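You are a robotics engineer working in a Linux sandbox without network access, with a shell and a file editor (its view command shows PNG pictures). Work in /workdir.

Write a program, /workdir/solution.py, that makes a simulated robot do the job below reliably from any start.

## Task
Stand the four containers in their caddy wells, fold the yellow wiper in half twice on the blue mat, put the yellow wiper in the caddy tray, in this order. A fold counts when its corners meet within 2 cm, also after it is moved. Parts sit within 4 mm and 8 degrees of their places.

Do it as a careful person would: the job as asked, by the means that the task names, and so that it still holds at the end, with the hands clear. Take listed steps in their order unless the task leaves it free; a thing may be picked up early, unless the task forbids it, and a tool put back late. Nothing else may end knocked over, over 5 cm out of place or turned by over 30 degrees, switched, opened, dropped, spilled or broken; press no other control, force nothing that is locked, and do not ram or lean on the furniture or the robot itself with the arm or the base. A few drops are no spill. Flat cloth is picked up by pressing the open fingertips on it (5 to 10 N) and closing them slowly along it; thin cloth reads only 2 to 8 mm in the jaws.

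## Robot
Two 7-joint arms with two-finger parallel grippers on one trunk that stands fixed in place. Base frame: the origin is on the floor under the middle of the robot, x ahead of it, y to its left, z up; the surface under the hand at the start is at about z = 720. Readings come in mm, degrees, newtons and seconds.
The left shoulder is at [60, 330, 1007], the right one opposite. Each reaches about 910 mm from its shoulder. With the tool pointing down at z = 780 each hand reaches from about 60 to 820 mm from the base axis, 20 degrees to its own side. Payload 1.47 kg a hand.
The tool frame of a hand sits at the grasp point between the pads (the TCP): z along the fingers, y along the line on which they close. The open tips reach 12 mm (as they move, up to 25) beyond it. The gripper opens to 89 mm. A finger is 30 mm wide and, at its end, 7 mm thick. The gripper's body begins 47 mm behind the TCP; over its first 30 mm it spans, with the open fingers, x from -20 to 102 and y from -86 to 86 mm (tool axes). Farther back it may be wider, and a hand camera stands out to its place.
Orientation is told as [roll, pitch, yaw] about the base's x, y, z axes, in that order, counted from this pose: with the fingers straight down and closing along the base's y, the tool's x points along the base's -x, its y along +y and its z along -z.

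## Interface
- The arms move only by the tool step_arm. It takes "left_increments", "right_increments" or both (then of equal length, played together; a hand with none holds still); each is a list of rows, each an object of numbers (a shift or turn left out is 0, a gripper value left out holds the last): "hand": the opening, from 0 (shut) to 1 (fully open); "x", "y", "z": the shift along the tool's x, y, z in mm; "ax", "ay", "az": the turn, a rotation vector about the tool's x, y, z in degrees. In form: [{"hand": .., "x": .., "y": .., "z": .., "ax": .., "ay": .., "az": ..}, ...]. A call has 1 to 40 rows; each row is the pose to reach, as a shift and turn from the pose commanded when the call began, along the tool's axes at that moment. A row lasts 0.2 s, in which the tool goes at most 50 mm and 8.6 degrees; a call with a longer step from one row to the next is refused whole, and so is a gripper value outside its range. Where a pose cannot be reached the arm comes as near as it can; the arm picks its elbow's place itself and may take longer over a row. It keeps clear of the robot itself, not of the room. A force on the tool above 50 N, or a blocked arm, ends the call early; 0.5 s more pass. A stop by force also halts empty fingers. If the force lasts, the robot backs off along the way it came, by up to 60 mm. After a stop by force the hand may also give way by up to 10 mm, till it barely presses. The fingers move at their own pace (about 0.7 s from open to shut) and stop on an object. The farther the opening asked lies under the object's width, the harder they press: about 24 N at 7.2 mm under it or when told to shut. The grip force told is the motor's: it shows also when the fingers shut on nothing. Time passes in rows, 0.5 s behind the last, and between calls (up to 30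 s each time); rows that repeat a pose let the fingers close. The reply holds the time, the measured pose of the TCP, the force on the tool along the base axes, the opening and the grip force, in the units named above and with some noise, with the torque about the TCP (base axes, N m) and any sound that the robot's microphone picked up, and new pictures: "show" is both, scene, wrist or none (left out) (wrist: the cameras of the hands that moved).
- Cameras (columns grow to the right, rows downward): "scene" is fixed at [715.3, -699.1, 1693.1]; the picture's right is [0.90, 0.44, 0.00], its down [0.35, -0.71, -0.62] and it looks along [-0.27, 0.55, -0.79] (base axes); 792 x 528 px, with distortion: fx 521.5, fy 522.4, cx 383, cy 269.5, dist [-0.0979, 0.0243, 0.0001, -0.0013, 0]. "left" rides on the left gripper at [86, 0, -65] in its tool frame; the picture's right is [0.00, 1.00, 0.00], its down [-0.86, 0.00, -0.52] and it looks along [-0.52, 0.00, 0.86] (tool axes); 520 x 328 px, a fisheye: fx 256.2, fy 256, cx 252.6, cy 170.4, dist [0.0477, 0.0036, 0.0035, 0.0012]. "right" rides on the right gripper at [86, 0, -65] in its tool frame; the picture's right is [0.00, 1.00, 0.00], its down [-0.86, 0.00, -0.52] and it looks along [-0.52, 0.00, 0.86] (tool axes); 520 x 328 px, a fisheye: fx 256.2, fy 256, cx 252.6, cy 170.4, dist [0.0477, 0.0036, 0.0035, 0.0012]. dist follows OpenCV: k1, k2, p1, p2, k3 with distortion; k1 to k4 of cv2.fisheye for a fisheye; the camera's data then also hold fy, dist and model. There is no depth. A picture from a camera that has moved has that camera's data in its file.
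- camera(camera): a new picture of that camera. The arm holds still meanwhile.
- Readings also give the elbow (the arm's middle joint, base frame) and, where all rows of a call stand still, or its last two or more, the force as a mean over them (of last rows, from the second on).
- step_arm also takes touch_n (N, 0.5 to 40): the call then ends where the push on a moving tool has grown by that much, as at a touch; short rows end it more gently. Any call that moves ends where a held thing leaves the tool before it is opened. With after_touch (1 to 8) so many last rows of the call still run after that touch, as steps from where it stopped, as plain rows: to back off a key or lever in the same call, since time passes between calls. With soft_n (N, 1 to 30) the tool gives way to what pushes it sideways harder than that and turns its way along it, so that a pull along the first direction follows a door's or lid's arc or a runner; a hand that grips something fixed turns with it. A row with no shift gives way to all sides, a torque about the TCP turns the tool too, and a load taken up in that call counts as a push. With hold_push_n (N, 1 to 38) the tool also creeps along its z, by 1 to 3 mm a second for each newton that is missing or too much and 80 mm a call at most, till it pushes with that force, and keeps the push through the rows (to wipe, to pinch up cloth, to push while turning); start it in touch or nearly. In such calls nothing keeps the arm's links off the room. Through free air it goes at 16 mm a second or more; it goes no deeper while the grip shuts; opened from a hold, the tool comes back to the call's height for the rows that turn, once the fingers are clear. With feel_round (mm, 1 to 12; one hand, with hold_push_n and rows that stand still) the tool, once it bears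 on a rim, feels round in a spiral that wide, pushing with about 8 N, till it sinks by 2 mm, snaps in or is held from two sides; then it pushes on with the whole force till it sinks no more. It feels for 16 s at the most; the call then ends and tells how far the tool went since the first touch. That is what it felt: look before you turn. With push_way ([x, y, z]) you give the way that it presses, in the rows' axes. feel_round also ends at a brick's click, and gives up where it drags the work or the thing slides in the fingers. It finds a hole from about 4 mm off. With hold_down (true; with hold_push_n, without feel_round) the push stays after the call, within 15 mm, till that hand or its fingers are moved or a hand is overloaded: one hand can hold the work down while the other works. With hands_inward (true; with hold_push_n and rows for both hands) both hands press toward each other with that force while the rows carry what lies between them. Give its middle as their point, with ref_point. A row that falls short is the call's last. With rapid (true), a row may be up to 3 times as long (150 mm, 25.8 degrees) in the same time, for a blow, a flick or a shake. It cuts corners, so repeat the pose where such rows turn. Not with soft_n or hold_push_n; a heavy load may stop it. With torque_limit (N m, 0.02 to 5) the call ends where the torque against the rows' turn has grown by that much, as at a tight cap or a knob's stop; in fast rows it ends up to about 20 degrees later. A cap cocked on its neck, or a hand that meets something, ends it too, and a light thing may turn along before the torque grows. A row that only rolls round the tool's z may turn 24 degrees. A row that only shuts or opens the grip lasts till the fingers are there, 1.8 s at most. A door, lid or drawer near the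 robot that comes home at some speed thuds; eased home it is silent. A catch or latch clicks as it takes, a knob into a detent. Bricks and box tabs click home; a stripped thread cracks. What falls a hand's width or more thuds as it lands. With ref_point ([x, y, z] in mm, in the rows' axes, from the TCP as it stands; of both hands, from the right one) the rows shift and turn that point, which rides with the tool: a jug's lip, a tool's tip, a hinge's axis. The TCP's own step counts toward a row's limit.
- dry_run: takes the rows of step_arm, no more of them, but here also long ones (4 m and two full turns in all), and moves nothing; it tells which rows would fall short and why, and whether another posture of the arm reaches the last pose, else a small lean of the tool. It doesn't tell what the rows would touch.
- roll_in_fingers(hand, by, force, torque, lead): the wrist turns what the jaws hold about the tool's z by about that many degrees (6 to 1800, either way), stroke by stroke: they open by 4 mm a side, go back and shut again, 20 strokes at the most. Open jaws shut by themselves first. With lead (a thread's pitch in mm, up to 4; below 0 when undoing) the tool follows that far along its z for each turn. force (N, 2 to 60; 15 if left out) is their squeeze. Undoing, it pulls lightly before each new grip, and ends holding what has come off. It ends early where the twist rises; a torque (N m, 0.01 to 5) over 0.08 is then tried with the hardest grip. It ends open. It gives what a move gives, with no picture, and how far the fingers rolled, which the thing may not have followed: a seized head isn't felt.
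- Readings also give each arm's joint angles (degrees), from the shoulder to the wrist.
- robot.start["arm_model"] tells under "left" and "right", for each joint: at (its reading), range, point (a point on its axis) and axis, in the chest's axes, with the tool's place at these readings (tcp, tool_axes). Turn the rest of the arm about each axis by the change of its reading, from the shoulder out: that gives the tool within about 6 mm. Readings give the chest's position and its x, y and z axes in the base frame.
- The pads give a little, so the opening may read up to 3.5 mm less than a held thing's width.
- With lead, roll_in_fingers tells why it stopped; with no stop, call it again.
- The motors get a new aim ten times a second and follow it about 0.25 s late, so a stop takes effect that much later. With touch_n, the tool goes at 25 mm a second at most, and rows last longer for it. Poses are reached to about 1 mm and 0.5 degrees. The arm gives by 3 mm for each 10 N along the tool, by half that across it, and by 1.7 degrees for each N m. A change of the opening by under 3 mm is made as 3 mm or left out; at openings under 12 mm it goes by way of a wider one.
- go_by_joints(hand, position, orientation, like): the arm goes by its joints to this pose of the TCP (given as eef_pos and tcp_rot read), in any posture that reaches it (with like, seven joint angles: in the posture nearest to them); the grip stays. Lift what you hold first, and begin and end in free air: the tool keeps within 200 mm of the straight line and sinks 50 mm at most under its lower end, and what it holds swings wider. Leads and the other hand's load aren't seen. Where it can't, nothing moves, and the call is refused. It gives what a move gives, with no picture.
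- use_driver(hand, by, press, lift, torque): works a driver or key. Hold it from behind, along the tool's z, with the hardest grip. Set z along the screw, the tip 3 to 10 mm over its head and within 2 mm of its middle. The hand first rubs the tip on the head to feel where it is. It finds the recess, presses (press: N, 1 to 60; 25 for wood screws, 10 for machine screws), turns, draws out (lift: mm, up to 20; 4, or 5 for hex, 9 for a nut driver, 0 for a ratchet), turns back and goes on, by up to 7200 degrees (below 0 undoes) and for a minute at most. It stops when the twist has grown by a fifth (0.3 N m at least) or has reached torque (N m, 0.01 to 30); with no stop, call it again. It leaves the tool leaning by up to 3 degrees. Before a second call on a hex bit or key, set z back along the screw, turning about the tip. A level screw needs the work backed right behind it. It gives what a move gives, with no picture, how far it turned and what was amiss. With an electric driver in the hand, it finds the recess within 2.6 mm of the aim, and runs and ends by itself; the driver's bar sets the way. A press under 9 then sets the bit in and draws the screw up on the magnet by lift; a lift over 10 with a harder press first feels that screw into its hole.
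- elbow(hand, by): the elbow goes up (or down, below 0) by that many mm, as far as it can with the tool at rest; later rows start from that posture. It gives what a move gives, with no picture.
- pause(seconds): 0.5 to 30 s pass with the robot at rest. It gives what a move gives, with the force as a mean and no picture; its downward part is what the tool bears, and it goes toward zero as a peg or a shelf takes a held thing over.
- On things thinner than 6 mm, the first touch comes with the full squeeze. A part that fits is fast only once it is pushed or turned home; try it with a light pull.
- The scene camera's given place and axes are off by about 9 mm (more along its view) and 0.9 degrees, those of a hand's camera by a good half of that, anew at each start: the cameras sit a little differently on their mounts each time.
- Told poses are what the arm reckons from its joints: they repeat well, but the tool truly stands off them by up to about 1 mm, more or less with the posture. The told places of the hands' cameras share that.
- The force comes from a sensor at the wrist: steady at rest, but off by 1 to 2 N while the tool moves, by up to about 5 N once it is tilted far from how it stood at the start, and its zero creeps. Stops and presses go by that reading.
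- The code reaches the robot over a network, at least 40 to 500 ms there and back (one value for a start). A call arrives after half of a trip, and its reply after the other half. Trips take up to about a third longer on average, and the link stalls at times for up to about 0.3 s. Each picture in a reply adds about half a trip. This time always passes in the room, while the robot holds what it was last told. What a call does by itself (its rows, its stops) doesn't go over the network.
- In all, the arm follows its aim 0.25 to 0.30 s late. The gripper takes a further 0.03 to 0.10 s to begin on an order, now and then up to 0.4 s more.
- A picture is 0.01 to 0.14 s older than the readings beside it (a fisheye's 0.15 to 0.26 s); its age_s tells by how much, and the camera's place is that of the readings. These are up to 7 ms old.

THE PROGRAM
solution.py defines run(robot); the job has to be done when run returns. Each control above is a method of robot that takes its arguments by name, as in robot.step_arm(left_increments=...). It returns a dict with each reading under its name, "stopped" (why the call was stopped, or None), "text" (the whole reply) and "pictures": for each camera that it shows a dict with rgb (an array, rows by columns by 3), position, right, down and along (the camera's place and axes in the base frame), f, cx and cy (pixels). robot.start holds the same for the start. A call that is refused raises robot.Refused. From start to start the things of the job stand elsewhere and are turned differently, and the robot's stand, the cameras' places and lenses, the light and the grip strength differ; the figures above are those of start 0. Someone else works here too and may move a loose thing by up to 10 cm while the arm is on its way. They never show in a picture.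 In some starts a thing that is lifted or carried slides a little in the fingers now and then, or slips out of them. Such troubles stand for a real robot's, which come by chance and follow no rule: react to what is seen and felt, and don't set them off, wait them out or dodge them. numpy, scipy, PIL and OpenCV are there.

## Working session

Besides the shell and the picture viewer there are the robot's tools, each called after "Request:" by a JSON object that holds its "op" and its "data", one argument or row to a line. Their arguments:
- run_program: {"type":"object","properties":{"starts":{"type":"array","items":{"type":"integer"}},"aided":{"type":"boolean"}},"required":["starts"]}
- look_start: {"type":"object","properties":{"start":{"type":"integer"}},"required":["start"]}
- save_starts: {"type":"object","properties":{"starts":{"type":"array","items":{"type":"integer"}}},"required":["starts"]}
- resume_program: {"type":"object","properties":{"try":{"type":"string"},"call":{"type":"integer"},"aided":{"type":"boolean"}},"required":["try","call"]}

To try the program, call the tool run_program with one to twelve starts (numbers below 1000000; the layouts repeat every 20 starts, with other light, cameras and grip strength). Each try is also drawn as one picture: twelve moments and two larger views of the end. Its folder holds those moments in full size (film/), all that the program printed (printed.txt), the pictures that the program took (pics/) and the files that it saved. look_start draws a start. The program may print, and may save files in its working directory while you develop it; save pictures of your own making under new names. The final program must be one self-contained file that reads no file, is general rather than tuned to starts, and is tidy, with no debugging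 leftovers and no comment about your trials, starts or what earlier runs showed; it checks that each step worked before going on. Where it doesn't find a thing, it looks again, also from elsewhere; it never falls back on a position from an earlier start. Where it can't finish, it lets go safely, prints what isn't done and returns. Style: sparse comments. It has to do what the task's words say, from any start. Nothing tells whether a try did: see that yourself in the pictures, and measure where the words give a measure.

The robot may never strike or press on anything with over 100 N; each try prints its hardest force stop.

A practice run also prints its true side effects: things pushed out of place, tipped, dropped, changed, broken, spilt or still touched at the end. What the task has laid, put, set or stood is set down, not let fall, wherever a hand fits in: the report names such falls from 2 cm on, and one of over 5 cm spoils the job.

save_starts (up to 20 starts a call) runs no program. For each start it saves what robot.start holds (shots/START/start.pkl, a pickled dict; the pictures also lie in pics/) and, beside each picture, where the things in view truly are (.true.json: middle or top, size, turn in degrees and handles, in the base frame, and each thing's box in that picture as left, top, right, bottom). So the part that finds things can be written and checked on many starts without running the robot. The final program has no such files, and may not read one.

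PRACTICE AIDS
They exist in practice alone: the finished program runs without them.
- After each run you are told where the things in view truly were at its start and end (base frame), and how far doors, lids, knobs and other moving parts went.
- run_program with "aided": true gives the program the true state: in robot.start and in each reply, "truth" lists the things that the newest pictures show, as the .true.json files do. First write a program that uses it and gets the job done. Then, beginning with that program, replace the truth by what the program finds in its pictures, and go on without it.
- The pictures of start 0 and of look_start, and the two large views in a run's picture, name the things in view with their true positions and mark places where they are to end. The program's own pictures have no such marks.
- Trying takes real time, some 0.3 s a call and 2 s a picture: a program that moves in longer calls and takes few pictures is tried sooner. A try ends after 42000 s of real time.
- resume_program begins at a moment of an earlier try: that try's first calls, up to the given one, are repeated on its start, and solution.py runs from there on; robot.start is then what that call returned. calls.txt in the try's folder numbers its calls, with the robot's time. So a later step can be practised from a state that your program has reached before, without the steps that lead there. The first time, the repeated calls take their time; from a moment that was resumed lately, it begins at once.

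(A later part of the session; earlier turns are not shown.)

```bash
cd /workdir; cat src/p2_vision.py
```

```text
# ---------------------------------------------------------------- seeing

MAT_COLOUR = np.array([85.0, 125.0, 170.0], np.float32)
UP = np.array([0.0, 0.0, 1.0])

# bands and lid: (height, radius, colour) on the side and on top; well: its place from the tray's middle.
Container = namedtuple("Container", "name radius height grasp bands lid well rim_radius")
VIAL = Container("lens fluid vial", 11.5, 88, 81, ((16, 11.5, "warm"), (42, 11.5, "white"), (79, 11, "orange")),
                 (88, 11, "orange"), (139.5, 20.0), 13.7)
SWABS = Container("swab canister", 16.5, 106, 86, ((25, 15.7, "white"), (48, 15.7, "white"), (98, 16.5, "green")),
                  (106, 16.3, "green"), (139.5, -95.8), 18.0)
DUSTER = Container("duster can", 20.5, 125, 92, ((20, 20.5, "red"), (52, 20.5, "white"), (93, 20.5, "red")),
                   (125, 17.5, "grey"), (139.5, -35.9), 22.9)
RINSE = Container("rinse bottle", 25.5, 140, 96, ((18, 25.5, "white"), (85, 25.5, "white"), (110, 12.6, "blue")),
                  (117, 12.6, "blue"), (139.5, 81.7), 28.1)
CONTAINERS = (VIAL, SWABS, DUSTER, RINSE)
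WELL_TOP, TRAY_TOP, CADDY_FLOOR = 754.0, 741.3, 724.0
TRAY_HALF = np.array([101.4, 115.7])


def plane_grid(centre, half, step):
    """Points of a top view whose rows run along x and whose columns run along y."""
    hx, hy = np.broadcast_to(half, 2)
    xs, ys = np.arange(-hx, hx + 1e-6, step), np.arange(-hy, hy + 1e-6, step)
    return np.stack(np.meshgrid(xs, ys, indexing="ij"), -1) + centre


def turned(points, angle):
    return np.asarray(points) @ np.array([heading(angle), heading(angle + 90)])


def peak_offsets(profiles, offsets):
    """Place and height of each profile's peak, between the samples."""
    best = np.clip(profiles.argmax(1), 1, len(offsets) - 2)
    a, b, c = (profiles[np.arange(len(best)), best + k] for k in (-1, 0, 1))
    shift = np.clip((a - c) / np.minimum(2 * (a - 2 * b + c), -1e-9), -1, 1)
    return offsets[best] + shift * (offsets[1] - offsets[0]), b


def blueness(view):
    r, b = view.rgb[..., 0], view.rgb[..., 2]
    return cv2.GaussianBlur((b - r) / (b + r + 20), (0, 0), 1.0)


def mat_colour(view):
    blue = blueness(view) > 0.17
    return np.median(view.rgb[blue], axis=0) if blue.sum() > 2000 else MAT_COLOUR


def colour_maps(view):
    """Which pixels have which colour, judged against the mat's own."""
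    gain = MAT_COLOUR / mat_colour(view)
    gain = gain.mean() * (gain / gain.mean()) ** 0.7
    hsv = cv2.cvtColor(cv2.GaussianBlur(view.rgb * gain / 255, (0, 0), 0.7).astype(np.float32), cv2.COLOR_RGB2HSV)
    hue, sat, value = wrap(hsv[..., 0] - 150) + 150, hsv[..., 1], hsv[..., 2]
    mat_hue = cv2.cvtColor((mat_colour(view) * gain / 255).astype(np.float32)[None, None], cv2.COLOR_RGB2HSV)[0, 0, 0]
    maps = {"red": (hue < 11) & (sat > 0.45),
            "orange": (hue > 9) & (hue < 37) & (sat > 0.3) & (value > 0.3),
            "warm": (hue < 37) & (sat > 0.15) | (value < 0.25),
            "green": (hue > 95) & (hue < 175) & (sat > 0.27) & (value > 0.15),
            "blue": (hue < 255) & ((hue > 205) & (sat > 0.63) | (hue > mat_hue + 8) & (sat > 0.25)),
            "white": (sat < 0.33) & (value > 0.36),
            "grey": (sat < 0.3) & (value < 0.8),
            "yellow": (hue > 39) & (hue < 75) & (sat > 0.42) & (value > 0.15)}
    return {name: cv2.GaussianBlur(m.astype(np.float32), (0, 0), 1.0) for name, m in maps.items()}


def mat_edge_pixels(view, middle, turn, search):
    """Pixels on the mat's near and far edge, each with the sign of its side."""
    colour = mat_colour(view)
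    chroma = cv2.GaussianBlur((view.rgb[..., 2] - view.rgb[..., 0]) / (colour[2] - colour[0]), (0, 0), 0.8)
    offsets = np.arange(-search, search + 0.1, 0.5)
    pixels, sides = [np.zeros((0, 2))], [np.zeros(0)]
    for side in (-1, 1):
        out = side * heading(turn)
        line = [middle, 0] + out * MAT_DEPTH / 2 + np.arange(-800, 800, 8)[:, None] * heading(turn + 90)
        line = line[view.sees(lift(line, MAT_Z), 14) & (norm(line - view.origin[:2]) < 1.7 * (view.origin[2] - MAT_Z))]
        if not len(line):
            continue
        across = lift(line[:, None] + offsets[:, None] * out, MAT_Z)
        where, _ = peak_offsets(-ndimage.gaussian_filter1d(view.sample(chroma, across), 3, order=1), offsets)
        edge = line + where[:, None] * out
        inner, outer = (view.sample(chroma, lift(edge + d * out, MAT_Z)) for d in (-7, 7))
        good = (inner > 0.55) & (np.abs(outer) < 0.4 * inner) & (np.abs(where) < search - 1)
        pixels.append(view.project(lift(edge[good], MAT_Z)))
        sides.append(np.full(good.sum(), side))
    return np.concatenate(pixels), np.concatenate(sides)


def find_mat(views):
    """The x of the mat's middle, roughly."""
    grid = plane_grid([550, 0], (450, 600), 3.0)
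    steps = 0
    for view in views:
        blue = view.sample(np.where(blueness(view) > 0.15, 2, 1).astype(np.float32), lift(grid, MAT_Z))
        steps = steps + ((blue[4:] - blue[:-4]) * (blue[4:] * blue[:-4] > 0.9)).sum(1)
    span = int(round(MAT_DEPTH / 3))
    score = ndimage.gaussian_filter1d(steps[:-span] - steps[span:], 2)
    return grid[score.argmax() + 2, 0, 0] + MAT_DEPTH / 2


def caddy_rims(caddy):
    """Points on the rims of the wells and the tray, with their normals; caddy is the tray's x, y and turn."""
    ring, along = heading(np.arange(0, 360, 12)).T, np.linspace(-0.85, 0.85, 20)
    points = [lift(c.well + ring * c.rim_radius, WELL_TOP) for c in CONTAINERS]
    normals = [ring] * len(CONTAINERS)
    for out in heading(np.arange(0, 360, 90)).T:
        points.append(lift((out + along[:, None] * out[::-1]) * TRAY_HALF, TRAY_TOP))
        normals.append(np.tile(out, (len(along), 1)))
    points = np.concatenate(points)
    return lift(turned(points[:, :2], caddy[2]) + caddy[:2], points[:, 2]), turned(np.concatenate(normals), caddy[2])


def rim_pixels(view, caddy, search):
    """Which of the rim points show as a bright line nearby, and at which pixels."""
    points, normals = caddy_rims(caddy)
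    offsets = np.arange(-search - 3, search + 3.1, 0.25)
    across = points[:, None] + offsets[:, None] * lift(normals, 0)[:, None]
    profiles = view.sample(np.log(view.rgb[..., 0] + 5), across)
    ridge = -ndimage.gaussian_filter1d(profiles, 5, order=2)
    where, strength = peak_offsets(ridge[:, 10:-10], offsets[10:-10])
    found = points + where[:, None] * lift(normals, 0)
    good = ((strength > 0.001) & (np.abs(where) < search) & view.sees(points, 8)
            & (np.abs(view.sample(blueness(view), found)) < 0.16) & (profiles.min(1) > 3.3))
    return good, view.project(found)


def rim_errors(view, caddy, good, pixels):
    points, normals = caddy_rims(caddy)
    return ((view.on_plane(pixels, points[:, 2]) - points[:, :2]) * normals).sum(1)[good]


def fit_caddy(views, caddy, searches=(4, 2.5)):
    """The caddy's pose near a guess, and the share of its rims that lie where that pose has them."""
    for search in searches:
        seen = [(v, *rim_pixels(v, caddy, search)) for v in views]
        start = np.array(caddy, float)

        def errors(p):
            return np.concatenate([(p - start) / 10] + [rim_errors(v, p, good, uv) for v, good, uv in seen])

        caddy = least_squares(errors, start, loss="soft_l1", f_scale=0.5).x
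    return caddy, np.sum(np.abs(errors(caddy)[3:]) < 1.2) / len(views) / len(seen[0][1])


def find_caddy(view, centre, half):
    """Search for the pattern of the rims around a point; gives the best pose and its share of rims."""
    grid, size = plane_grid(centre, np.add(half, 190), 2.0), 95
    grey = np.log(view.rgb[..., 0] + 5)
    ridges = []
    for z in (WELL_TOP, TRAY_TOP):
        top = view.sample(grey, lift(grid, z))
        ridge = np.clip(top - cv2.medianBlur(top, 5), 0, 0.1)
        ridges.append(cv2.GaussianBlur(ridge * (view.sample(blueness(view), lift(grid, z)) < 0.16), (0, 0), 1.0))
    guesses = []
    for turn in np.arange(-30, 31, 2.5):
        points, _ = caddy_rims(np.array([0, 0, turn]))
        score = 0
        for ridge, z in zip(ridges, (WELL_TOP, TRAY_TOP)):
            pattern = np.zeros((2 * size + 1,) * 2, np.float32)
            cells = np.clip(np.round(points[points[:, 2] == z, :2] / 2).astype(int) + size, 0, 2 * size)
            pattern[cells[:, 0], cells[:, 1]] = 1
            score = score + cv2.matchTemplate(ridge, pattern, cv2.TM_CCORR)
        i, j = np.unravel_index(score.argmax(), score.shape)
        guesses.append((score.max(), *grid[i + size, j + size], turn))
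    return max((fit_caddy([view], np.array(g[1:])) for g in sorted(guesses)[-3:]), key=lambda fit: fit[1])


def calibrate(views, middle, caddy):
    """Fit both camera mounts so that the mat's edges and the caddy's rims agree in all views."""
    guess = np.r_[np.zeros(12), middle, 0.0, caddy]
    spread = np.tile([4.0, 4.0, 5.0, 0.5, 0.5, 0.5], 2)
    mount = {"left": slice(0, 6), "right": slice(6, 12)}
    for search, rim_search in ((22, 0), (9, 0), (5, 4), (5, 2.5)):
        edges = [(v, h, *mat_edge_pixels(v, guess[12], guess[13], search)) for h in HANDS for v in views[h]]
        if rim_search == 4:
            guess[14:] = find_caddy(views["right"][0], guess[14:16], 20)[0]
        rims = [(v, *rim_pixels(v, guess[14:], rim_search)) for v in views["right"] if rim_search]

        def errors(p):
            parts = [p[:12] / spread, (p[14:] - caddy) / 50]
            for view, hand, pixels, sides in edges:
                view.remount(p[mount[hand]])
                points = view.on_plane(pixels, MAT_Z)
                weight = 250 / norm(lift(points, MAT_Z) - view.origin)
                parts.append(((points - [p[12], 0]) @ heading(p[13]) - sides * MAT_DEPTH / 2) * weight)
            return np.concatenate(parts + [rim_errors(v, p[14:], good, uv) for v, good, uv in rims])

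        guess = least_squares(errors, guess, loss="soft_l1", f_scale=0.7).x
        left_over = errors(guess)[15:]
    if len(left_over) < 300 or np.median(np.abs(left_over)) > 1.0:
        raise Trouble("the mat's edges and the caddy's rims are not clear")
    return {h: guess[mount[h]] for h in HANDS}, guess[12], guess[14:]


def facing(view, feet, axis):
    """For containers on these feet: unit vectors across the axis, toward the camera and sideways, and the distance."""
    toward = view.origin - feet
    toward = toward - (toward @ axis)[:, None] * axis
    distance = np.maximum(norm(toward), 1e-3)
    toward = toward / distance[:, None]
    return toward[:, None], np.cross(axis, toward)[:, None], distance[:, None]


def colour_score(view, maps, container, feet, axis=UP):
    """How well the colours at each place are those of the container, from 0 to 1."""
    toward, sideways, distance = facing(view, feet, axis)
    around = np.radians([-45.0, 0.0, 45.0])[:, None]
    total = weight = 0
    for height, radius, colour in container.bands:
        points = (feet[:, None] + (height + 5 * around) * axis
                  + radius * (np.cos(around) * toward + np.sin(around) * sideways))
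        open_to_view = np.clip((distance[:, 0] - radius) / (0.25 * norm(view.origin - points[:, 1])), 0.05, 1)
        share = open_to_view * (1 if colour in ("white", "warm") else 2)
        total, weight = total + share * view.sample(maps[colour], points).mean(1), weight + share
    if axis[2] > 0.5:
        height, radius, colour = container.lid
        around = np.radians([0.0, 90.0, 180.0, 270.0])[:, None]
        points = feet[:, None] + height * axis + 0.7 * radius * (np.cos(around) * toward + np.sin(around) * sideways)
        share = 0.5 if colour == "grey" else 2
        total, weight = total + share * view.sample(maps[colour], points).mean(1), weight + share
    return total / weight


def outline_score(view, container, feet, axis=UP):
    """How sharply the picture changes across the outline that the container would have at each place."""
    toward, sideways, distance = facing(view, feet, axis)
    gap = 1.2 * norm(view.origin - feet.mean(0) - 60 * axis) / view.picture["f"]
    points, steps = [], []
    radius = container.bands[0][1]
    cosine = np.clip(radius / distance, 0, 1)[..., None]
    for side, height in itertools.product((-1, 1), np.linspace(8, 0.62 * container.height, 12)):
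        out = cosine * toward + side * np.sqrt(1 - cosine ** 2) * sideways
        points.append(feet[:, None] + height * axis + radius * out)
        steps.append(out * gap)
    around = np.radians(np.arange(0, 360, 15))[:, None]
    out = np.cos(around) * toward + np.sin(around) * sideways
    points.append(feet[:, None] + container.lid[0] * axis + container.lid[1] * out)
    steps.append(out * gap)
    points, steps = np.concatenate(points, 1), np.concatenate(steps, 1)
    image = cv2.GaussianBlur(np.log(view.rgb + 15), (0, 0), 0.8)
    change = norm(view.sample(image, points + steps) - view.sample(image, points - steps))
    return np.sqrt(change * view.sees(points, 4)).mean(1)


def best_point(grid, score):
    i, j = np.unravel_index(score.argmax(), score.shape)
    return np.array([peak_offsets(score[None, :, j], grid[:, j, 0])[0][0],
                     peak_offsets(score[None, i, :], grid[i, :, 1])[0][0]])


def find_upright(views, container, centre, half, z=MAT_Z):
    """Where the container stands, and how well its colours fit in the best view."""
    maps = [colour_maps(v) for v in views]
    grid = plane_grid(centre, half, 4.0)
    feet = lift(grid, z).reshape(-1, 3)
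    score = sum(colour_score(v, m, container, feet) ** 3 for v, m in zip(views, maps))
    spot = best_point(grid, ndimage.gaussian_filter(score.reshape(grid.shape[:2]), 0.8))
    for half, step in ((8, 1.0), (1.5, 0.5)):
        grid = plane_grid(spot, half, step)
        feet = lift(grid, z).reshape(-1, 3)
        fits = [colour_score(v, m, container, feet) for v, m in zip(views, maps)]
        score = sum(outline_score(v, container, feet) * (fit.max() > 0.5) + 0.15 * fit for v, fit in zip(views, fits))
        spot = best_point(grid, score.reshape(grid.shape[:2]))
    return spot, max(colour_score(v, m, container, lift([spot], z))[0] for v, m in zip(views, maps))


def find_lying(views, container, centre, half, z=MAT_Z):
    """The middle and heading (foot to top) of a container that lies on its side, and how well its colours fit."""
    maps = [colour_maps(v) for v in views]

    def search(grid, angles, outline):
        best = (-1.0,)
        for angle in angles:
            axis = lift(heading(angle), 0)
            feet = lift(grid, z + container.radius).reshape(-1, 3) - axis * container.height / 2
            fits = [colour_score(v, m, container, feet, axis) for v, m in zip(views, maps)]
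            score = sum(fit ** 3 + (2 * outline_score(v, container, feet, axis) if outline else 0)
                        for v, fit in zip(views, fits))
            k = score.argmax()
            best = max(best, (score[k], *grid.reshape(-1, 2)[k], angle, max(fit[k] for fit in fits)))
        return np.array(best[1:3]), best[3], best[4]

    middle, angle, _ = search(plane_grid(centre, half, 8.0), np.arange(0, 360, 12), False)
    middle, angle, _ = search(plane_grid(middle, 12, 2.0), angle + np.arange(-15, 16, 3), True)
    return search(plane_grid(middle, 3, 1.0), angle + np.arange(-2, 2.1), True)


# ---------------------------------------------------------------- seeing the wiper

CLOTH = 296.0
Corner = namedtuple("Corner", "tip legs quality")


class Outline:
    """The wiper's outline on the mat, as points 1 mm apart that run counterclockwise."""

    def __init__(self, view, centre, near_edge, z=MAT_Z + 2):
        grid = plane_grid(centre, (260, 420), 1.0)
        points = lift(grid, z)
        r, g, b = cv2.split(view.sample(view.rgb, points))
        warm = np.minimum(r, g)
        mask = ((warm - b) / (warm + b + 20) > 0.2) & (g > 0.68 * r) & (grid[..., 0] > near_edge - 25)
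        mask = cv2.morphologyEx(mask.astype(np.uint8), cv2.MORPH_OPEN, np.ones((3, 3), np.uint8))
        contours = cv2.findContours(mask, cv2.RETR_EXTERNAL, cv2.CHAIN_APPROX_NONE)[0]
        contour = max(contours, key=cv2.contourArea, default=None)
        if contour is None or cv2.contourArea(contour) < 5000:
            raise Trouble("the wiper is not in view")
        self.origin, self.area = grid[0, 0], cv2.contourArea(contour)
        self.shade = cv2.GaussianBlur(np.log(warm + 10), (0, 0), 1.5)
        self.mask = cv2.drawContours(np.zeros_like(mask), [contour], 0, 1, -1)
        self.middle = grid[self.mask > 0].mean(0)
        line = ndimage.gaussian_filter1d(contour[:, 0, ::-1].astype(float), 1.5, axis=0, mode="wrap") + self.origin
        if cv2.contourArea(line.astype(np.float32), True) < 0:
            line = line[::-1]
        length = np.r_[0, np.cumsum(norm(np.diff(line, axis=0)))]
        self.points = np.stack([np.interp(np.arange(length[-1]), length, c) for c in line.T], -1)
        self.whole = view.sees(lift(self.points, z), 3).all()

    def at(self, image, points):
        return ndimage.map_coordinates(image, np.moveaxis(points - self.origin, -1, 0), order=1)

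    def corners(self):
        """Tips of the outline, rated by how much they look like a bare corner of the cloth."""
        points, count = self.points, len(self.points)
        ahead, behind = np.roll(points, -22, 0) - points, np.roll(points, 22, 0) - points
        opening = (bearing(behind.T) - bearing(ahead.T)) % 360
        found = []
        for i in np.flatnonzero((opening == ndimage.minimum_filter1d(opening, 31, mode="wrap")) & (opening < 135)):
            legs, anchors, bent = [], [], 0
            for way in (1, -1):
                leg = points[(i + way * np.arange(6, 36)) % count]
                _, spread, axes = np.linalg.svd(leg - leg.mean(0), full_matrices=False)
                legs.append(axes[0] * np.sign(axes[0] @ (leg[-1] - leg[0])))
                anchors.append(leg.mean(0))
                bent = max(bent, spread[1] / np.sqrt(len(leg)))
            legs = np.array(legs)
            angle = (bearing(legs[1]) - bearing(legs[0])) % 360
            if not 25 < angle < 150:
                continue
            tip = anchors[0] + legs[0] * np.linalg.solve((legs * [[1], [-1]]).T, anchors[1] - anchors[0])[0]
            blunt = norm(tip - points[i])
            patch = self.at(self.shade, tip + plane_grid([22, 22], 16, 2.0) @ legs)
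            flaws = np.array([(angle - 90) / 22, bent / 1.2, max(blunt - 2.5, 0) / 4, patch.std() / 0.12])
            found.append(Corner(tip if blunt < 8 else points[i], legs, 1 / (1 + flaws @ flaws)))
        return sorted(found, key=lambda corner: -corner.quality)

    def box(self):
        """The middle and turn (within 45 degrees) of the rectangle that the outline's straight parts lie on."""
        points = self.points
        normals = bearing((np.roll(points, -8, 0) - np.roll(points, 8, 0)).T) - 90
        turn = np.degrees(np.angle(np.exp(4j * np.radians(normals)).sum())) / 4
        for width in (6.0, 3.0, 2.0):
            weights = np.exp(-(wrap(normals - turn, 90) / width) ** 2) + 1e-9
            turn += np.average(wrap(normals - turn, 90), weights=weights)
        local = turned(points - self.middle, -turn)
        middle = self.middle + turned((np.percentile(local, 8, 0) + np.percentile(local, 92, 0)) / 2, turn)
        return middle, turn

    def extent(self, start, direction, offsets):
        """How far the wiper reaches in a direction, along lines at these offsets to its left."""
        steps = np.arange(0, 330, 0.5)
        lines = start + np.asarray(offsets)[:, None, None] * heading(direction + 90) + steps[:, None] * heading(direction)
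        inside = self.at(self.mask.astype(np.float32), lines) > 0.5
        return np.where(inside.any(1), steps[-1] - steps[inside[:, ::-1].argmax(1)], 0)
```

```bash
cd /workdir; cat src/p3_bench.py
```

```text
# ---------------------------------------------------------------- the bench

TRAVEL_Z = 900.0


def hand_boxes(opening, load=None):
    """The hand and its load as boxes in the tool frame (lower and upper corners, y mirrored)."""
    gap = opening / 2
    boxes = [[(-15, gap, -12), (15, gap + 12, 25)], [(-17, gap, -47), (17, gap + 34, -12)],
             [(-20, 0, -150), (20, 86, -47)], [(20, 0, -110), (102, 35, -47)], [(-55, 0, -260), (50, 50, -58)]]
    if load:
        boxes.append([(-0.85 * load.radius, 0, -20), (0.85 * load.radius, load.radius, load.grasp)])
    return np.array(boxes, float)


def container_points(container, foot, axis=UP):
    """Points all over a container."""
    side = unit(np.cross(axis, [0.0, 1.0, 0.0] if axis[2] > 0.5 else UP))
    ring = heading(np.arange(0, 360, 36)).T @ np.array([side, np.cross(axis, side)])
    body = 90 if container is RINSE else container.height
    rings = [(h, container.radius) for h in np.linspace(10, body, 5)] + [(container.height, 2.0), container.lid[:2]]
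    return np.concatenate([foot + h * axis + r * ring for h, r in rings])


class Bench:
    """What is known of the work place, and the looks that tell it."""

    def __init__(self, robot):
        self.robot = robot
        self.arms = Arms(robot)
        self.mounts = {h: np.zeros(6) for h in HANDS}
        self.middle = None
        self.caddy = None
        self.standing = {}
        self.lying = {}
        self.seated = set()
        self.heap = np.zeros((0, 2))

    def look(self, hand):
        reply = self.robot.camera(camera=hand)
        keep(hand, reply, self.mounts[hand])  #D
        return View(reply["pictures"][hand], self.mounts[hand])

    def look_from(self, poses):
        self.arms.rise(poses, TRAVEL_Z)
        self.arms.move(poses, rest=2, opening=JAW_SPAN, speed=240)
        return {hand: self.look(hand) for hand in poses}

    def well(self, container):
        return self.caddy[:2] + turned(container.well, self.caddy[2])

    def survey(self, shift):
        """Calibrate the hand cameras and find the mat, the caddy and the things on the mat."""
        self.arms.park(HANDS)
        middle = 470 + shift
        for _ in range(2):
            over = middle
            first = self.look_from({h: view_pose([over + 50, 320 * SIDE[h]], 380, 180) for h in HANDS})
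            middle = find_mat(first.values())
            if abs(middle - over) < 55:
                break
        caddy, share = find_caddy(first["right"], [middle - 40, -320], (120, 220))
        if share < 0.4:
            raise Trouble("the caddy was not found")
        views = {h: [first[h]] for h in HANDS}
        for yaw in (90, 270):
            side = heading(yaw)
            seen = self.look_from({"left": view_pose([middle - 20, 300] - 40 * side, 340, yaw),
                                   "right": view_pose(caddy[:2] + [70, 0] - 25 * side, 260, yaw, 15)})
            for hand in HANDS:
                views[hand].append(seen[hand])
        self.mounts, self.middle, self.caddy = calibrate(views, middle, caddy)
        note("survey", self.mounts, self.middle, self.caddy)  #D
        self.note_containers(views["left"] + views["right"][:1], CONTAINERS, [self.middle, 250], (215, 450))
        self.note_heap([views["left"][0], views["right"][0]])

    def note_containers(self, views, containers, centre, half, least=0.6):
        found = []
        for container in containers:
            spot, fit = find_upright(views, container, centre, half)
            note("  see", container.name, spot, round(fit, 2), off(container, spot))  #D
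            if fit > least:
                self.standing[container] = spot
                self.lying.pop(container, None)
                found.append(container)
        return found

    def note_lying(self, view, container, centre, half):
        middle, angle, fit = find_lying([view], container, centre, half)
        note("  lying?", container.name, middle, angle, round(fit, 2), off(container, middle))  #D
        if fit > 0.75:
            self.lying[container] = middle, angle
        return fit > 0.75

    def note_heap(self, views):
        grid = plane_grid([self.middle, 0], (230, 450), 12.0)
        covered = sum(v.sample(colour_maps(v)["yellow"], lift(grid, MAT_Z + 15)) for v in views) > 0.6
        self.heap = grid[ndimage.binary_opening(covered, np.ones((2, 2)))]

    def obstacles(self, but=None):
        """Points on everything that stands on the mat."""
        found = [lift(self.heap, MAT_Z + 53), caddy_rims(self.caddy)[0]]
        found += [container_points(c, lift(spot, MAT_Z)) for c, spot in self.standing.items() if c is not but]
        found += [container_points(c, lift(self.well(c), CADDY_FLOOR)) for c in self.seated if c is not but]
        for container, (middle, angle) in self.lying.items():
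            if container is not but:
                foot = lift(middle - heading(angle) * container.height / 2, self.ground(middle) + container.radius)
                found.append(container_points(container, foot, lift(heading(angle), 0)))
        return np.concatenate(found)

    def in_tray(self, spot, margin=0.0):
        return np.all(np.abs(turned(spot - self.caddy[:2], -self.caddy[2])) < TRAY_HALF - margin, -1)

    def ground(self, spot):
        return CADDY_FLOOR if self.in_tray(spot) else MAT_Z

    def clearance(self, poses, opening, obstacles, load=None):
        """The gap that the hand keeps at each pose; a gap along the tool counts threefold."""
        poses = np.array(poses, float)
        axes = Rotation.from_euler("xyz", poses[:, :2:-1], degrees=True).as_matrix() * [-1, 1, -1]
        near = obstacles[norm(obstacles[:, None, :2] - poses[::4, :2]).min(1) < 260]
        local = (near - poses[:, None, :3]) @ axes
        local[..., 1] = np.abs(local[..., 1])
        least = np.full(len(poses), 100.0)
        for low, high in hand_boxes(opening, load):
            least = np.minimum(least, norm((local - np.clip(local, low, high)) * [1, 1, 3]).min(1, initial=100))
            corners = np.array(list(itertools.product((low[0], high[0]), (-high[1], high[1]), (low[2], high[2]))))
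            corners = corners @ axes.transpose(0, 2, 1) + poses[:, None, :3]
            least = np.minimum(least, (self.far_limit(corners[..., 2]) - corners[..., 0]).min(1))
        return least

    def far_limit(self, z):
        """What stands behind the mat leans away from it."""
        return self.middle + MAT_DEPTH / 2 + 8 + 0.33 * (z - MAT_Z)

    def on_mat(self, spot, margin):
        return np.abs(spot[..., 0] - self.middle) < MAT_DEPTH / 2 - margin


class Containers:
    """Stands the containers in their wells; what only the left hand reaches is first set down for the right."""

    def __init__(self, bench):
        self.bench, self.arms = bench, bench.arms
        self.gripped = None

    @staticmethod
    def opening(container):
        return min(2 * container.radius + 24, JAW_SPAN)

    def best_grasp(self, hand, container, spot, prefer):
        """The pose and clearance of the best grasp at a spot, or None where the hand does not reach."""
        poses = [Pose(*spot, MAT_Z + container.grasp, yaw) for yaw in np.arange(0, 360, 10.0)]
        poses = [p for p in poses if reachable(hand, p, turn=140) and reachable(hand, p._replace(z=TRAVEL_Z))]
        if not poses:
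            return None
        gaps = self.bench.clearance(poses, self.opening(container), self.bench.obstacles(container))
        best = np.argmax(np.minimum(gaps, 22) - 0.02 * np.abs(wrap(np.array([p.yaw for p in poses]) - prefer)))
        return poses[best], gaps[best]

    def choose_hand(self, container):
        """The right hand where it has a good grasp, else the hand with the better one."""
        spot = self.bench.standing[container]
        grasps = {h: self.best_grasp(h, container, spot, 270 if h == "right" else 180) for h in HANDS}
        options = [(min(g[1], 10) + (h == "right"), h) for h, g in grasps.items() if g]
        if not options:
            raise Trouble(f"the {container.name} is out of reach")
        return max(options)

    def search(self, container):
        """Look for a container from more and more places."""
        bench = self.bench
        last = bench.standing.pop(container, None)
        bench.lying.pop(container, None)
        places = [(bench.middle + 20, y, yaw) for y, yaw in ((300, 180), (60, 180), (-300, 180), (500, 180), (300, 250),
                                                            (200, 110), (-150, 270), (-300, 110))]
        if last is not None:
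            places.sort(key=lambda p: abs(p[1] - last[1]))
        views = []
        for x, y, yaw in places:
            hand = "left" if y > 0 else "right"
            pose = view_pose([x, y], 340, yaw)
            if not reachable(hand, pose):
                continue
            self.arms.park([h for h in HANDS if h != hand])
            views.append(bench.look_from({hand: pose})[hand])
            if self.is_seated(views[-1], container):
                bench.seated.add(container)
                return
            bench.note_containers(views[-1:], [container], [bench.middle, y], (260, 400), least=0.72)
            if container in bench.standing or bench.note_lying(views[-1], container, [bench.middle, y], (240, 330)):
                return
        raise Trouble(f"the {container.name} was not found")

    def is_seated(self, view, container):
        well = self.bench.well(container)
        spot, fit = find_upright([view], container._replace(bands=container.bands[1:]), well, 12, CADDY_FLOOR)
        note("  seated?", container.name, spot - well, round(fit, 2))  #D
        return fit > 0.6 and norm(spot - well) < 9

    def aim(self, hand, container):
        """Bring the open hand over the container, looking again on the way; gives the grasp."""
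        bench, arms = self.bench, self.arms
        arms.park([h for h in HANDS if h != hand])
        arms.rise([hand], TRAVEL_Z)
        for _ in range(4):
            known = bench.standing[container]
            plan = self.best_grasp(hand, container, known, 270 if hand == "right" else 180)
            if not plan:
                break
            grasp = plan[0]
            arms.rise([hand], TRAVEL_Z)
            arms.go({hand: grasp._replace(z=TRAVEL_Z)}, opening=JAW_SPAN, rest=2, speed=240)
            view = bench.look(hand)
            for other, spot in list(bench.standing.items()):
                if other is not container and norm(spot - known) < 220:
                    bench.note_containers([view], [other], spot, 110, least=0.85)
            if not bench.note_containers([view], [container], known, 120, least=0.6):
                break
            if norm(bench.standing[container] - known) > 12:
                continue
            grasp = grasp._replace(x=bench.standing[container][0], y=bench.standing[container][1])
            gap = bench.clearance([grasp], self.opening(container), bench.obstacles(container))[0]
            if gap < min(4, plan[1] - 3):
                continue
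            arms.go({hand: grasp._replace(z=MAT_Z + container.height + 30)}, opening=self.opening(container), rest=2)
            near = bench.look(hand)
            spot, fit = find_upright([near], container, grasp[:2], 16)
            note("  near", container.name, spot, round(fit, 2), off(container, spot), "yaw", grasp.yaw, "gap", gap)  #D
            if fit > 0.6 and norm(spot - grasp[:2]) < 8:
                bench.standing[container] = spot
                return grasp._replace(x=spot[0], y=spot[1])
        raise Trouble(f"the {container.name} is not where it was seen")

    def holds(self, hand, container):
        return abs(self.arms.width(hand) - 2 * container.radius + 2) < 4.5

    def bands(self, hand, container):
        """The colours down the near side of the held container, 1 mm apart."""
        position, axes = self.arms.frame(hand)
        ring = container.radius * heading(np.arange(-30, 31, 10)).T
        depths = np.arange(container.height) + container.grasp - container.height
        view = self.bench.look(hand)
        return np.log(view.sample(view.rgb, position + np.array([lift(ring, d) for d in depths]) @ axes.T).mean(1) + 15)

    def sag(self, hand, container):
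        """How far the container has slid down in the fingers since they took it."""
        now, count = self.bands(hand, container), container.height - 50
        changes = [now[shift:shift + count] - self.gripped[:count] for shift in range(46)]
        sag = np.argmin([np.abs(change - change.mean(0)).mean() for change in changes])
        note("  sag", sag)  #D
        return sag

    def pick(self, hand, container):
        grasp = self.aim(hand, container)
        self.arms.go({hand: grasp._replace(z=self.arms.pose(hand).z)})
        if self.arms.move({hand: grasp}, speed=25, touch_n=5):
            raise Trouble(f"the hand met something over the {container.name}")
        self.arms.grip([hand], 2 * container.radius - 9)
        note("  grip", hand, self.arms.width(hand), self.arms.read(hand, "gripper_force"), self.arms.read(hand, "force"))  #D
        if not self.holds(hand, container):
            raise Trouble(f"the {container.name} is not in the fingers")
        self.gripped = self.bands(hand, container)

    def route(self, hand, container, goal, heights):
        """The lowest and shortest clear way to a pose over the goal, as poses to pass."""
        start, obstacles = self.arms.pose(hand), self.bench.obstacles(container)
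        yaws = np.array([start.yaw, azimuth(hand, goal) + 180 + wrist_turn(hand, goal)])
        ends = np.array([start[:2], goal[:2]])
        vias = plane_grid([self.bench.middle, ends[:, 1].mean()], (180, 300), 30.0).reshape(-1, 2)
        vias = np.vstack([ends.mean(0), vias[np.argsort(norm(vias - ends[0]) + norm(vias - ends[1]))[:120]]])
        share = np.linspace(0, 1, 16)[:, None]
        for foot in heights:
            z = foot + container.grasp
            tight = self.bench.clearance([Pose(*p, z, yaw) for p, yaw in zip(ends, yaws)], 2 * container.radius,
                                         obstacles, container).min()
            for via, turn in itertools.product(vias, (0.5, 1, 0)):
                corners = np.array([Pose(*ends[0], z, yaws[0]), Pose(*via, z, yaws[0] + turn * (yaws[1] - yaws[0])),
                                    Pose(*ends[1], z, yaws[1])])
                poses = np.vstack([a + (b - a) * share for a, b in zip(corners, corners[1:])])
                if (reachable(hand, Pose(*corners[1])) and self.bench.clearance(
                        poses, 2 * container.radius, obstacles, container).min() > np.clip(tight - 2, 3, 14)):
                    return [Pose(*c) for c in corners]
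        raise Trouble(f"there is no clear way for the {container.name}")

    def carry(self, hand, container, goal, heights):
        way = self.route(hand, container, goal, heights)
        note("  route", np.round(way).tolist())  #D
        for pose, speed in zip(way, (80, 160, 160)):
            self.arms.go({hand: pose}, speed=speed)
            self.bench.standing[container] = np.array(pose[:2])
            if not self.holds(hand, container) or pose is way[0] and self.sag(hand, container) > 12:
                raise Trouble(f"the {container.name} slipped")

    def free_spot(self, hand, container):
        """A clear place on the mat, near the hand, where the right hand can take the container."""
        bench, here = self.bench, np.array(self.arms.pose(hand)[:2])
        obstacles = bench.obstacles(container)
        spots = plane_grid([bench.middle, 0], (165, 330), 15.0).reshape(-1, 2)
        room = norm(spots[:, None] - obstacles[:, :2]).min(1) - container.radius
        room[bench.in_tray(spots)] = 0
        cost = norm(spots - here) + 0.5 * spots[:, 1] + 8 * np.maximum(70 - room, 0)
        for k in np.argsort(cost):
            taken = self.best_grasp("right", container, spots[k], 270) if room[k] > 20 else None
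            if taken and taken[1] > 15 and reach_margin("right", taken[0]._replace(z=TRAVEL_Z)) > 30:
                put = self.best_grasp(hand, container, spots[k], self.arms.pose(hand).yaw)
                if put and put[1] > 15:
                    return put[0]
        raise Trouble("there is no free place on the mat")

    def let_go(self, hand, container):
        self.arms.grip([hand], self.opening(container) - 8)
        self.arms.rise([hand], TRAVEL_Z, speed=150)

    def set_down(self, hand, container):
        goal = self.free_spot(hand, container)
        self.carry(hand, container, goal, MAT_Z + np.array([18, 62, 160]))
        if self.arms.pose(hand).z > goal.z + 50:
            self.arms.move({hand: goal._replace(z=goal.z + 45)}, speed=100)
        touched = self.arms.feel_down(hand, goal.z - 8, 3)
        note("  set", touched, self.arms.pose(hand).z - goal.z, self.arms.read(hand, "force"))  #D
        self.let_go(hand, container)

    def seat_pose(self, container):
        bench = self.bench
        poses = [Pose(*bench.well(container), CADDY_FLOOR + container.grasp, bench.caddy[2] + yaw) for yaw in (270, 90)]
        gaps = bench.clearance(poses, self.opening(container) - 8, bench.obstacles(container))
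        return poses[int(gaps[0] < min(gaps[1], 8))]

    def check_caddy(self, view):
        caddy, share = fit_caddy([view], self.bench.caddy)
        note("  caddy", caddy - self.bench.caddy, share)  #D
        if share < 0.25:
            caddy, share = find_caddy(view, self.bench.caddy[:2], 110)
        moved = share >= 0.3 and norm(caddy[:2] - self.bench.caddy[:2]) + 2.5 * abs(caddy[2] - self.bench.caddy[2]) > 2
        if moved:
            self.bench.caddy = caddy
        return moved

    def insert(self, container):
        """Lower the held container into its well; tells whether it went down to the floor."""
        arms = self.arms
        for _ in range(3):
            seat = self.seat_pose(container)
            self.carry("right", container, seat, WELL_TOP + np.array([28, 130]))
            arms.go({"right": seat._replace(z=seat.z + 55)}, speed=100, rest=2)
            if not self.check_caddy(self.bench.look("right")):
                break
        arms.feel_down("right", seat.z + 36, 3, 25)
        arms.move({"right": seat._replace(z=arms.pose("right").z)})
        touched = arms.move({"right": seat._replace(z=seat.z - 5)}, speed=14, touch_n=4)
        note("  down", bool(touched), np.array(arms.pose("right")) - seat, arms.read("right", "force"))  #D
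        for radius in (4, 8, None):
            if not self.holds("right", container):
                raise Trouble(f"the {container.name} slipped")
            short = arms.pose("right").z - seat.z
            if short < 14 or short - self.sag("right", container) < 14:
                return True
            if radius:
                arms.send({"right": [{"z": 0.0}] * 2}, hold_push_n=8, feel_round=radius)
                note("  feel", np.array(arms.pose("right")) - seat, arms.state["text"][-300:])  #D
        return False

    def raising(self, container, middle, angle):
        """Poses that take a lying container with a slanted hand, turn it upright and set it down."""
        ground = self.bench.ground(middle)
        length = min(0.57 * container.height, 62) + 31 - container.radius
        take = Pose(*(middle + heading(angle) * (length - container.height / 2)), ground + 31, angle, 45)
        high = take._replace(z=ground + length + 30)
        return [take, high, high._replace(pitch=0), high._replace(pitch=-45), take._replace(z=ground + length, pitch=-45)]

    def can_raise(self, hand, container, middle, angle):
        bench, poses = self.bench, self.raising(container, middle, angle)
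        return (not bench.in_tray(middle, -60) and bench.on_mat(np.array(poses[0][:2]), 45)
                and all(reachable(hand, p, 30, 125) for p in poses + [poses[0]._replace(z=TRAVEL_Z)])
                and bench.clearance(poses, JAW_SPAN, bench.obstacles(container)).min() > 15)

    def look_at_lying(self, container):
        """The hand that reaches the lying container, and its grasp from above after a look from there."""
        bench = self.bench
        for _ in range(3):
            middle, angle = bench.lying[container]
            options = [(h, Pose(*middle, bench.ground(middle) + 28, angle + turn)) for h in HANDS for turn in (0, 180)]
            options = [o for o in options if reachable(*o) and reachable(o[0], o[1]._replace(z=TRAVEL_Z))]
            if not options:
                break
            gaps = bench.clearance([p for _, p in options], self.opening(container), bench.obstacles(container))
            hand, grasp = options[np.argmax(np.minimum(gaps, 15) + 0.02 * np.array([reach_margin(*o) for o in options]))]
            self.arms.park([h for h in HANDS if h != hand])
            view = bench.look_from({hand: grasp._replace(z=TRAVEL_Z)})[hand]
            if not bench.note_lying(view, container, middle, 120):
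                break
            seen, heads = bench.lying[container]
            if norm(seen - middle) < 15 and abs(wrap(heads - angle)) < 15:
                return hand, Pose(*seen, grasp.z, grasp.yaw + wrap(heads - angle))
        raise Trouble(f"the {container.name} cannot be taken where it lies")

    def take_lying(self, hand, container, grasp):
        self.arms.go({hand: grasp._replace(z=TRAVEL_Z)}, opening=self.opening(container))
        self.arms.go({hand: grasp._replace(z=grasp.z + 70)}, speed=120)
        self.arms.feel_down(hand, grasp.z, 5, 25)
        self.arms.grip([hand], 2 * container.radius - 9)
        if not self.holds(hand, container):
            raise Trouble(f"the {container.name} is not in the fingers")

    def lay_for_raising(self, hand, container, grasp):
        """Move a lying container to where a slanted hand has room for it."""
        bench = self.bench
        middle, angle = bench.lying[container]
        spots = plane_grid([bench.middle, 0], (150, 510), 30.0).reshape(-1, 2)
        spots = spots[norm(spots[:, None] - bench.obstacles(container)[:, :2]).min(1) > 95]
        for spot, heads in itertools.product(spots[np.argsort(norm(spots - middle))], (90, 270, 135, 225, 180)):
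            goal = Pose(*spot, MAT_Z + 28, grasp.yaw + heads - angle)
            if reachable(hand, goal._replace(z=TRAVEL_Z), 25) and self.can_raise(hand, container, spot, heads):
                break
        else:
            raise Trouble(f"there is no room to stand the {container.name} up")
        self.take_lying(hand, container, grasp)
        for pose in (self.arms.pose(hand)._replace(z=TRAVEL_Z), goal._replace(z=TRAVEL_Z), goal._replace(z=goal.z + 25)):
            self.arms.go({hand: pose}, speed=130)
        self.arms.feel_down(hand, goal.z - 3, 3)
        self.let_go(hand, container)
        bench.lying[container] = spot, heads

    def stand_up(self, container):
        bench, arms = self.bench, self.arms
        for _ in range(3):
            hand, grasp = self.look_at_lying(container)
            hands = [h for h in (hand, *HANDS) if self.can_raise(h, container, *bench.lying[container])]
            if hands:
                break
            self.lay_for_raising(hand, container, grasp)
        else:
            raise Trouble(f"the {container.name} cannot be stood up")
        hand = hands[0]
        take, *turn, put = self.raising(container, *bench.lying[container])
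        arms.park([h for h in HANDS if h != hand])
        self.take_lying(hand, container, take)
        for pose in turn:
            arms.go({hand: pose}, speed=80)
        arms.feel_down(hand, put.z - 10, 3)
        arms.grip([hand], self.opening(container))
        arms.move({hand: Pose(*(put[:2] - 60 * heading(put.yaw)), put.z + 60, *put[3:])}, speed=80)
        arms.rise([hand], TRAVEL_Z + 30)
        del bench.lying[container]
        bench.standing[container] = put[:2] + (31 - container.radius) * heading(put.yaw)

    def stand(self, container):
        bench = self.bench
        if self.choose_hand(container)[1] == "left":
            self.pick("left", container)
            self.set_down("left", container)
        self.pick("right", container)
        if not self.insert(container):
            self.set_down("right", container)
            raise Trouble(f"the {container.name} did not go into its well")
        self.let_go("right", container)
        bench.standing.pop(container)
        bench.seated.add(container)

    def confirm(self):
        """Look at the wells, from a second side too where a container does not show."""
        bench = self.bench
        doubtful = set(bench.seated)
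        for spot, yaw in (((0, 10), 270), ((20, -40), 90), ((190, 0), 180)):
            if doubtful:
                pose = view_pose(bench.caddy[:2] + turned(spot, bench.caddy[2]), 370, yaw, 15)
                view = bench.look_from({"right": pose})["right"]
                self.check_caddy(view)
                doubtful = {c for c in doubtful if not self.is_seated(view, c)}
        bench.seated -= doubtful

    def empty_hands(self):
        """Set down what a hand still holds, where it is, and come clear."""
        arms = self.arms
        for hand in HANDS:
            if arms.width(hand) > 15 and arms.read(hand, "gripper_force") > 5:
                arms.feel_down(hand, MAT_Z + 28, 3, 25)
            arms.grip([hand], min(arms.width(hand) + 18, JAW_SPAN))
        arms.rise(HANDS, TRAVEL_Z, speed=100)

    def run(self):
        bench = self.bench
        tries = dict.fromkeys(CONTAINERS, 0)
        while True:
            left = [c for c in CONTAINERS if c not in bench.seated and tries[c] < 6]
            if not left:
                self.confirm()
                if all(c in bench.seated or tries[c] >= 6 for c in CONTAINERS):
                    return
                continue
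            container = left[0]
            try:
                for container in left:
                    if container not in bench.standing:
                        self.search(container)
                    if container in bench.lying:
                        self.stand_up(container)
                left = [c for c in left if c in bench.standing]
                if left:
                    container = max(left, key=lambda c: min(self.choose_hand(c)[0], 6))
                    note("STAND", container.name, self.arms.state["t"])  #D
                    self.stand(container)
                    tries[container] += 1
            except Trouble as trouble:
                note("TROUBLE", str(trouble)[:90], np.array(self.arms.pose("left")), np.array(self.arms.pose("right")), self.arms.state["t"])  #D
                tries[container] += 1
                self.empty_hands()
                bench.standing.pop(container, None)
```

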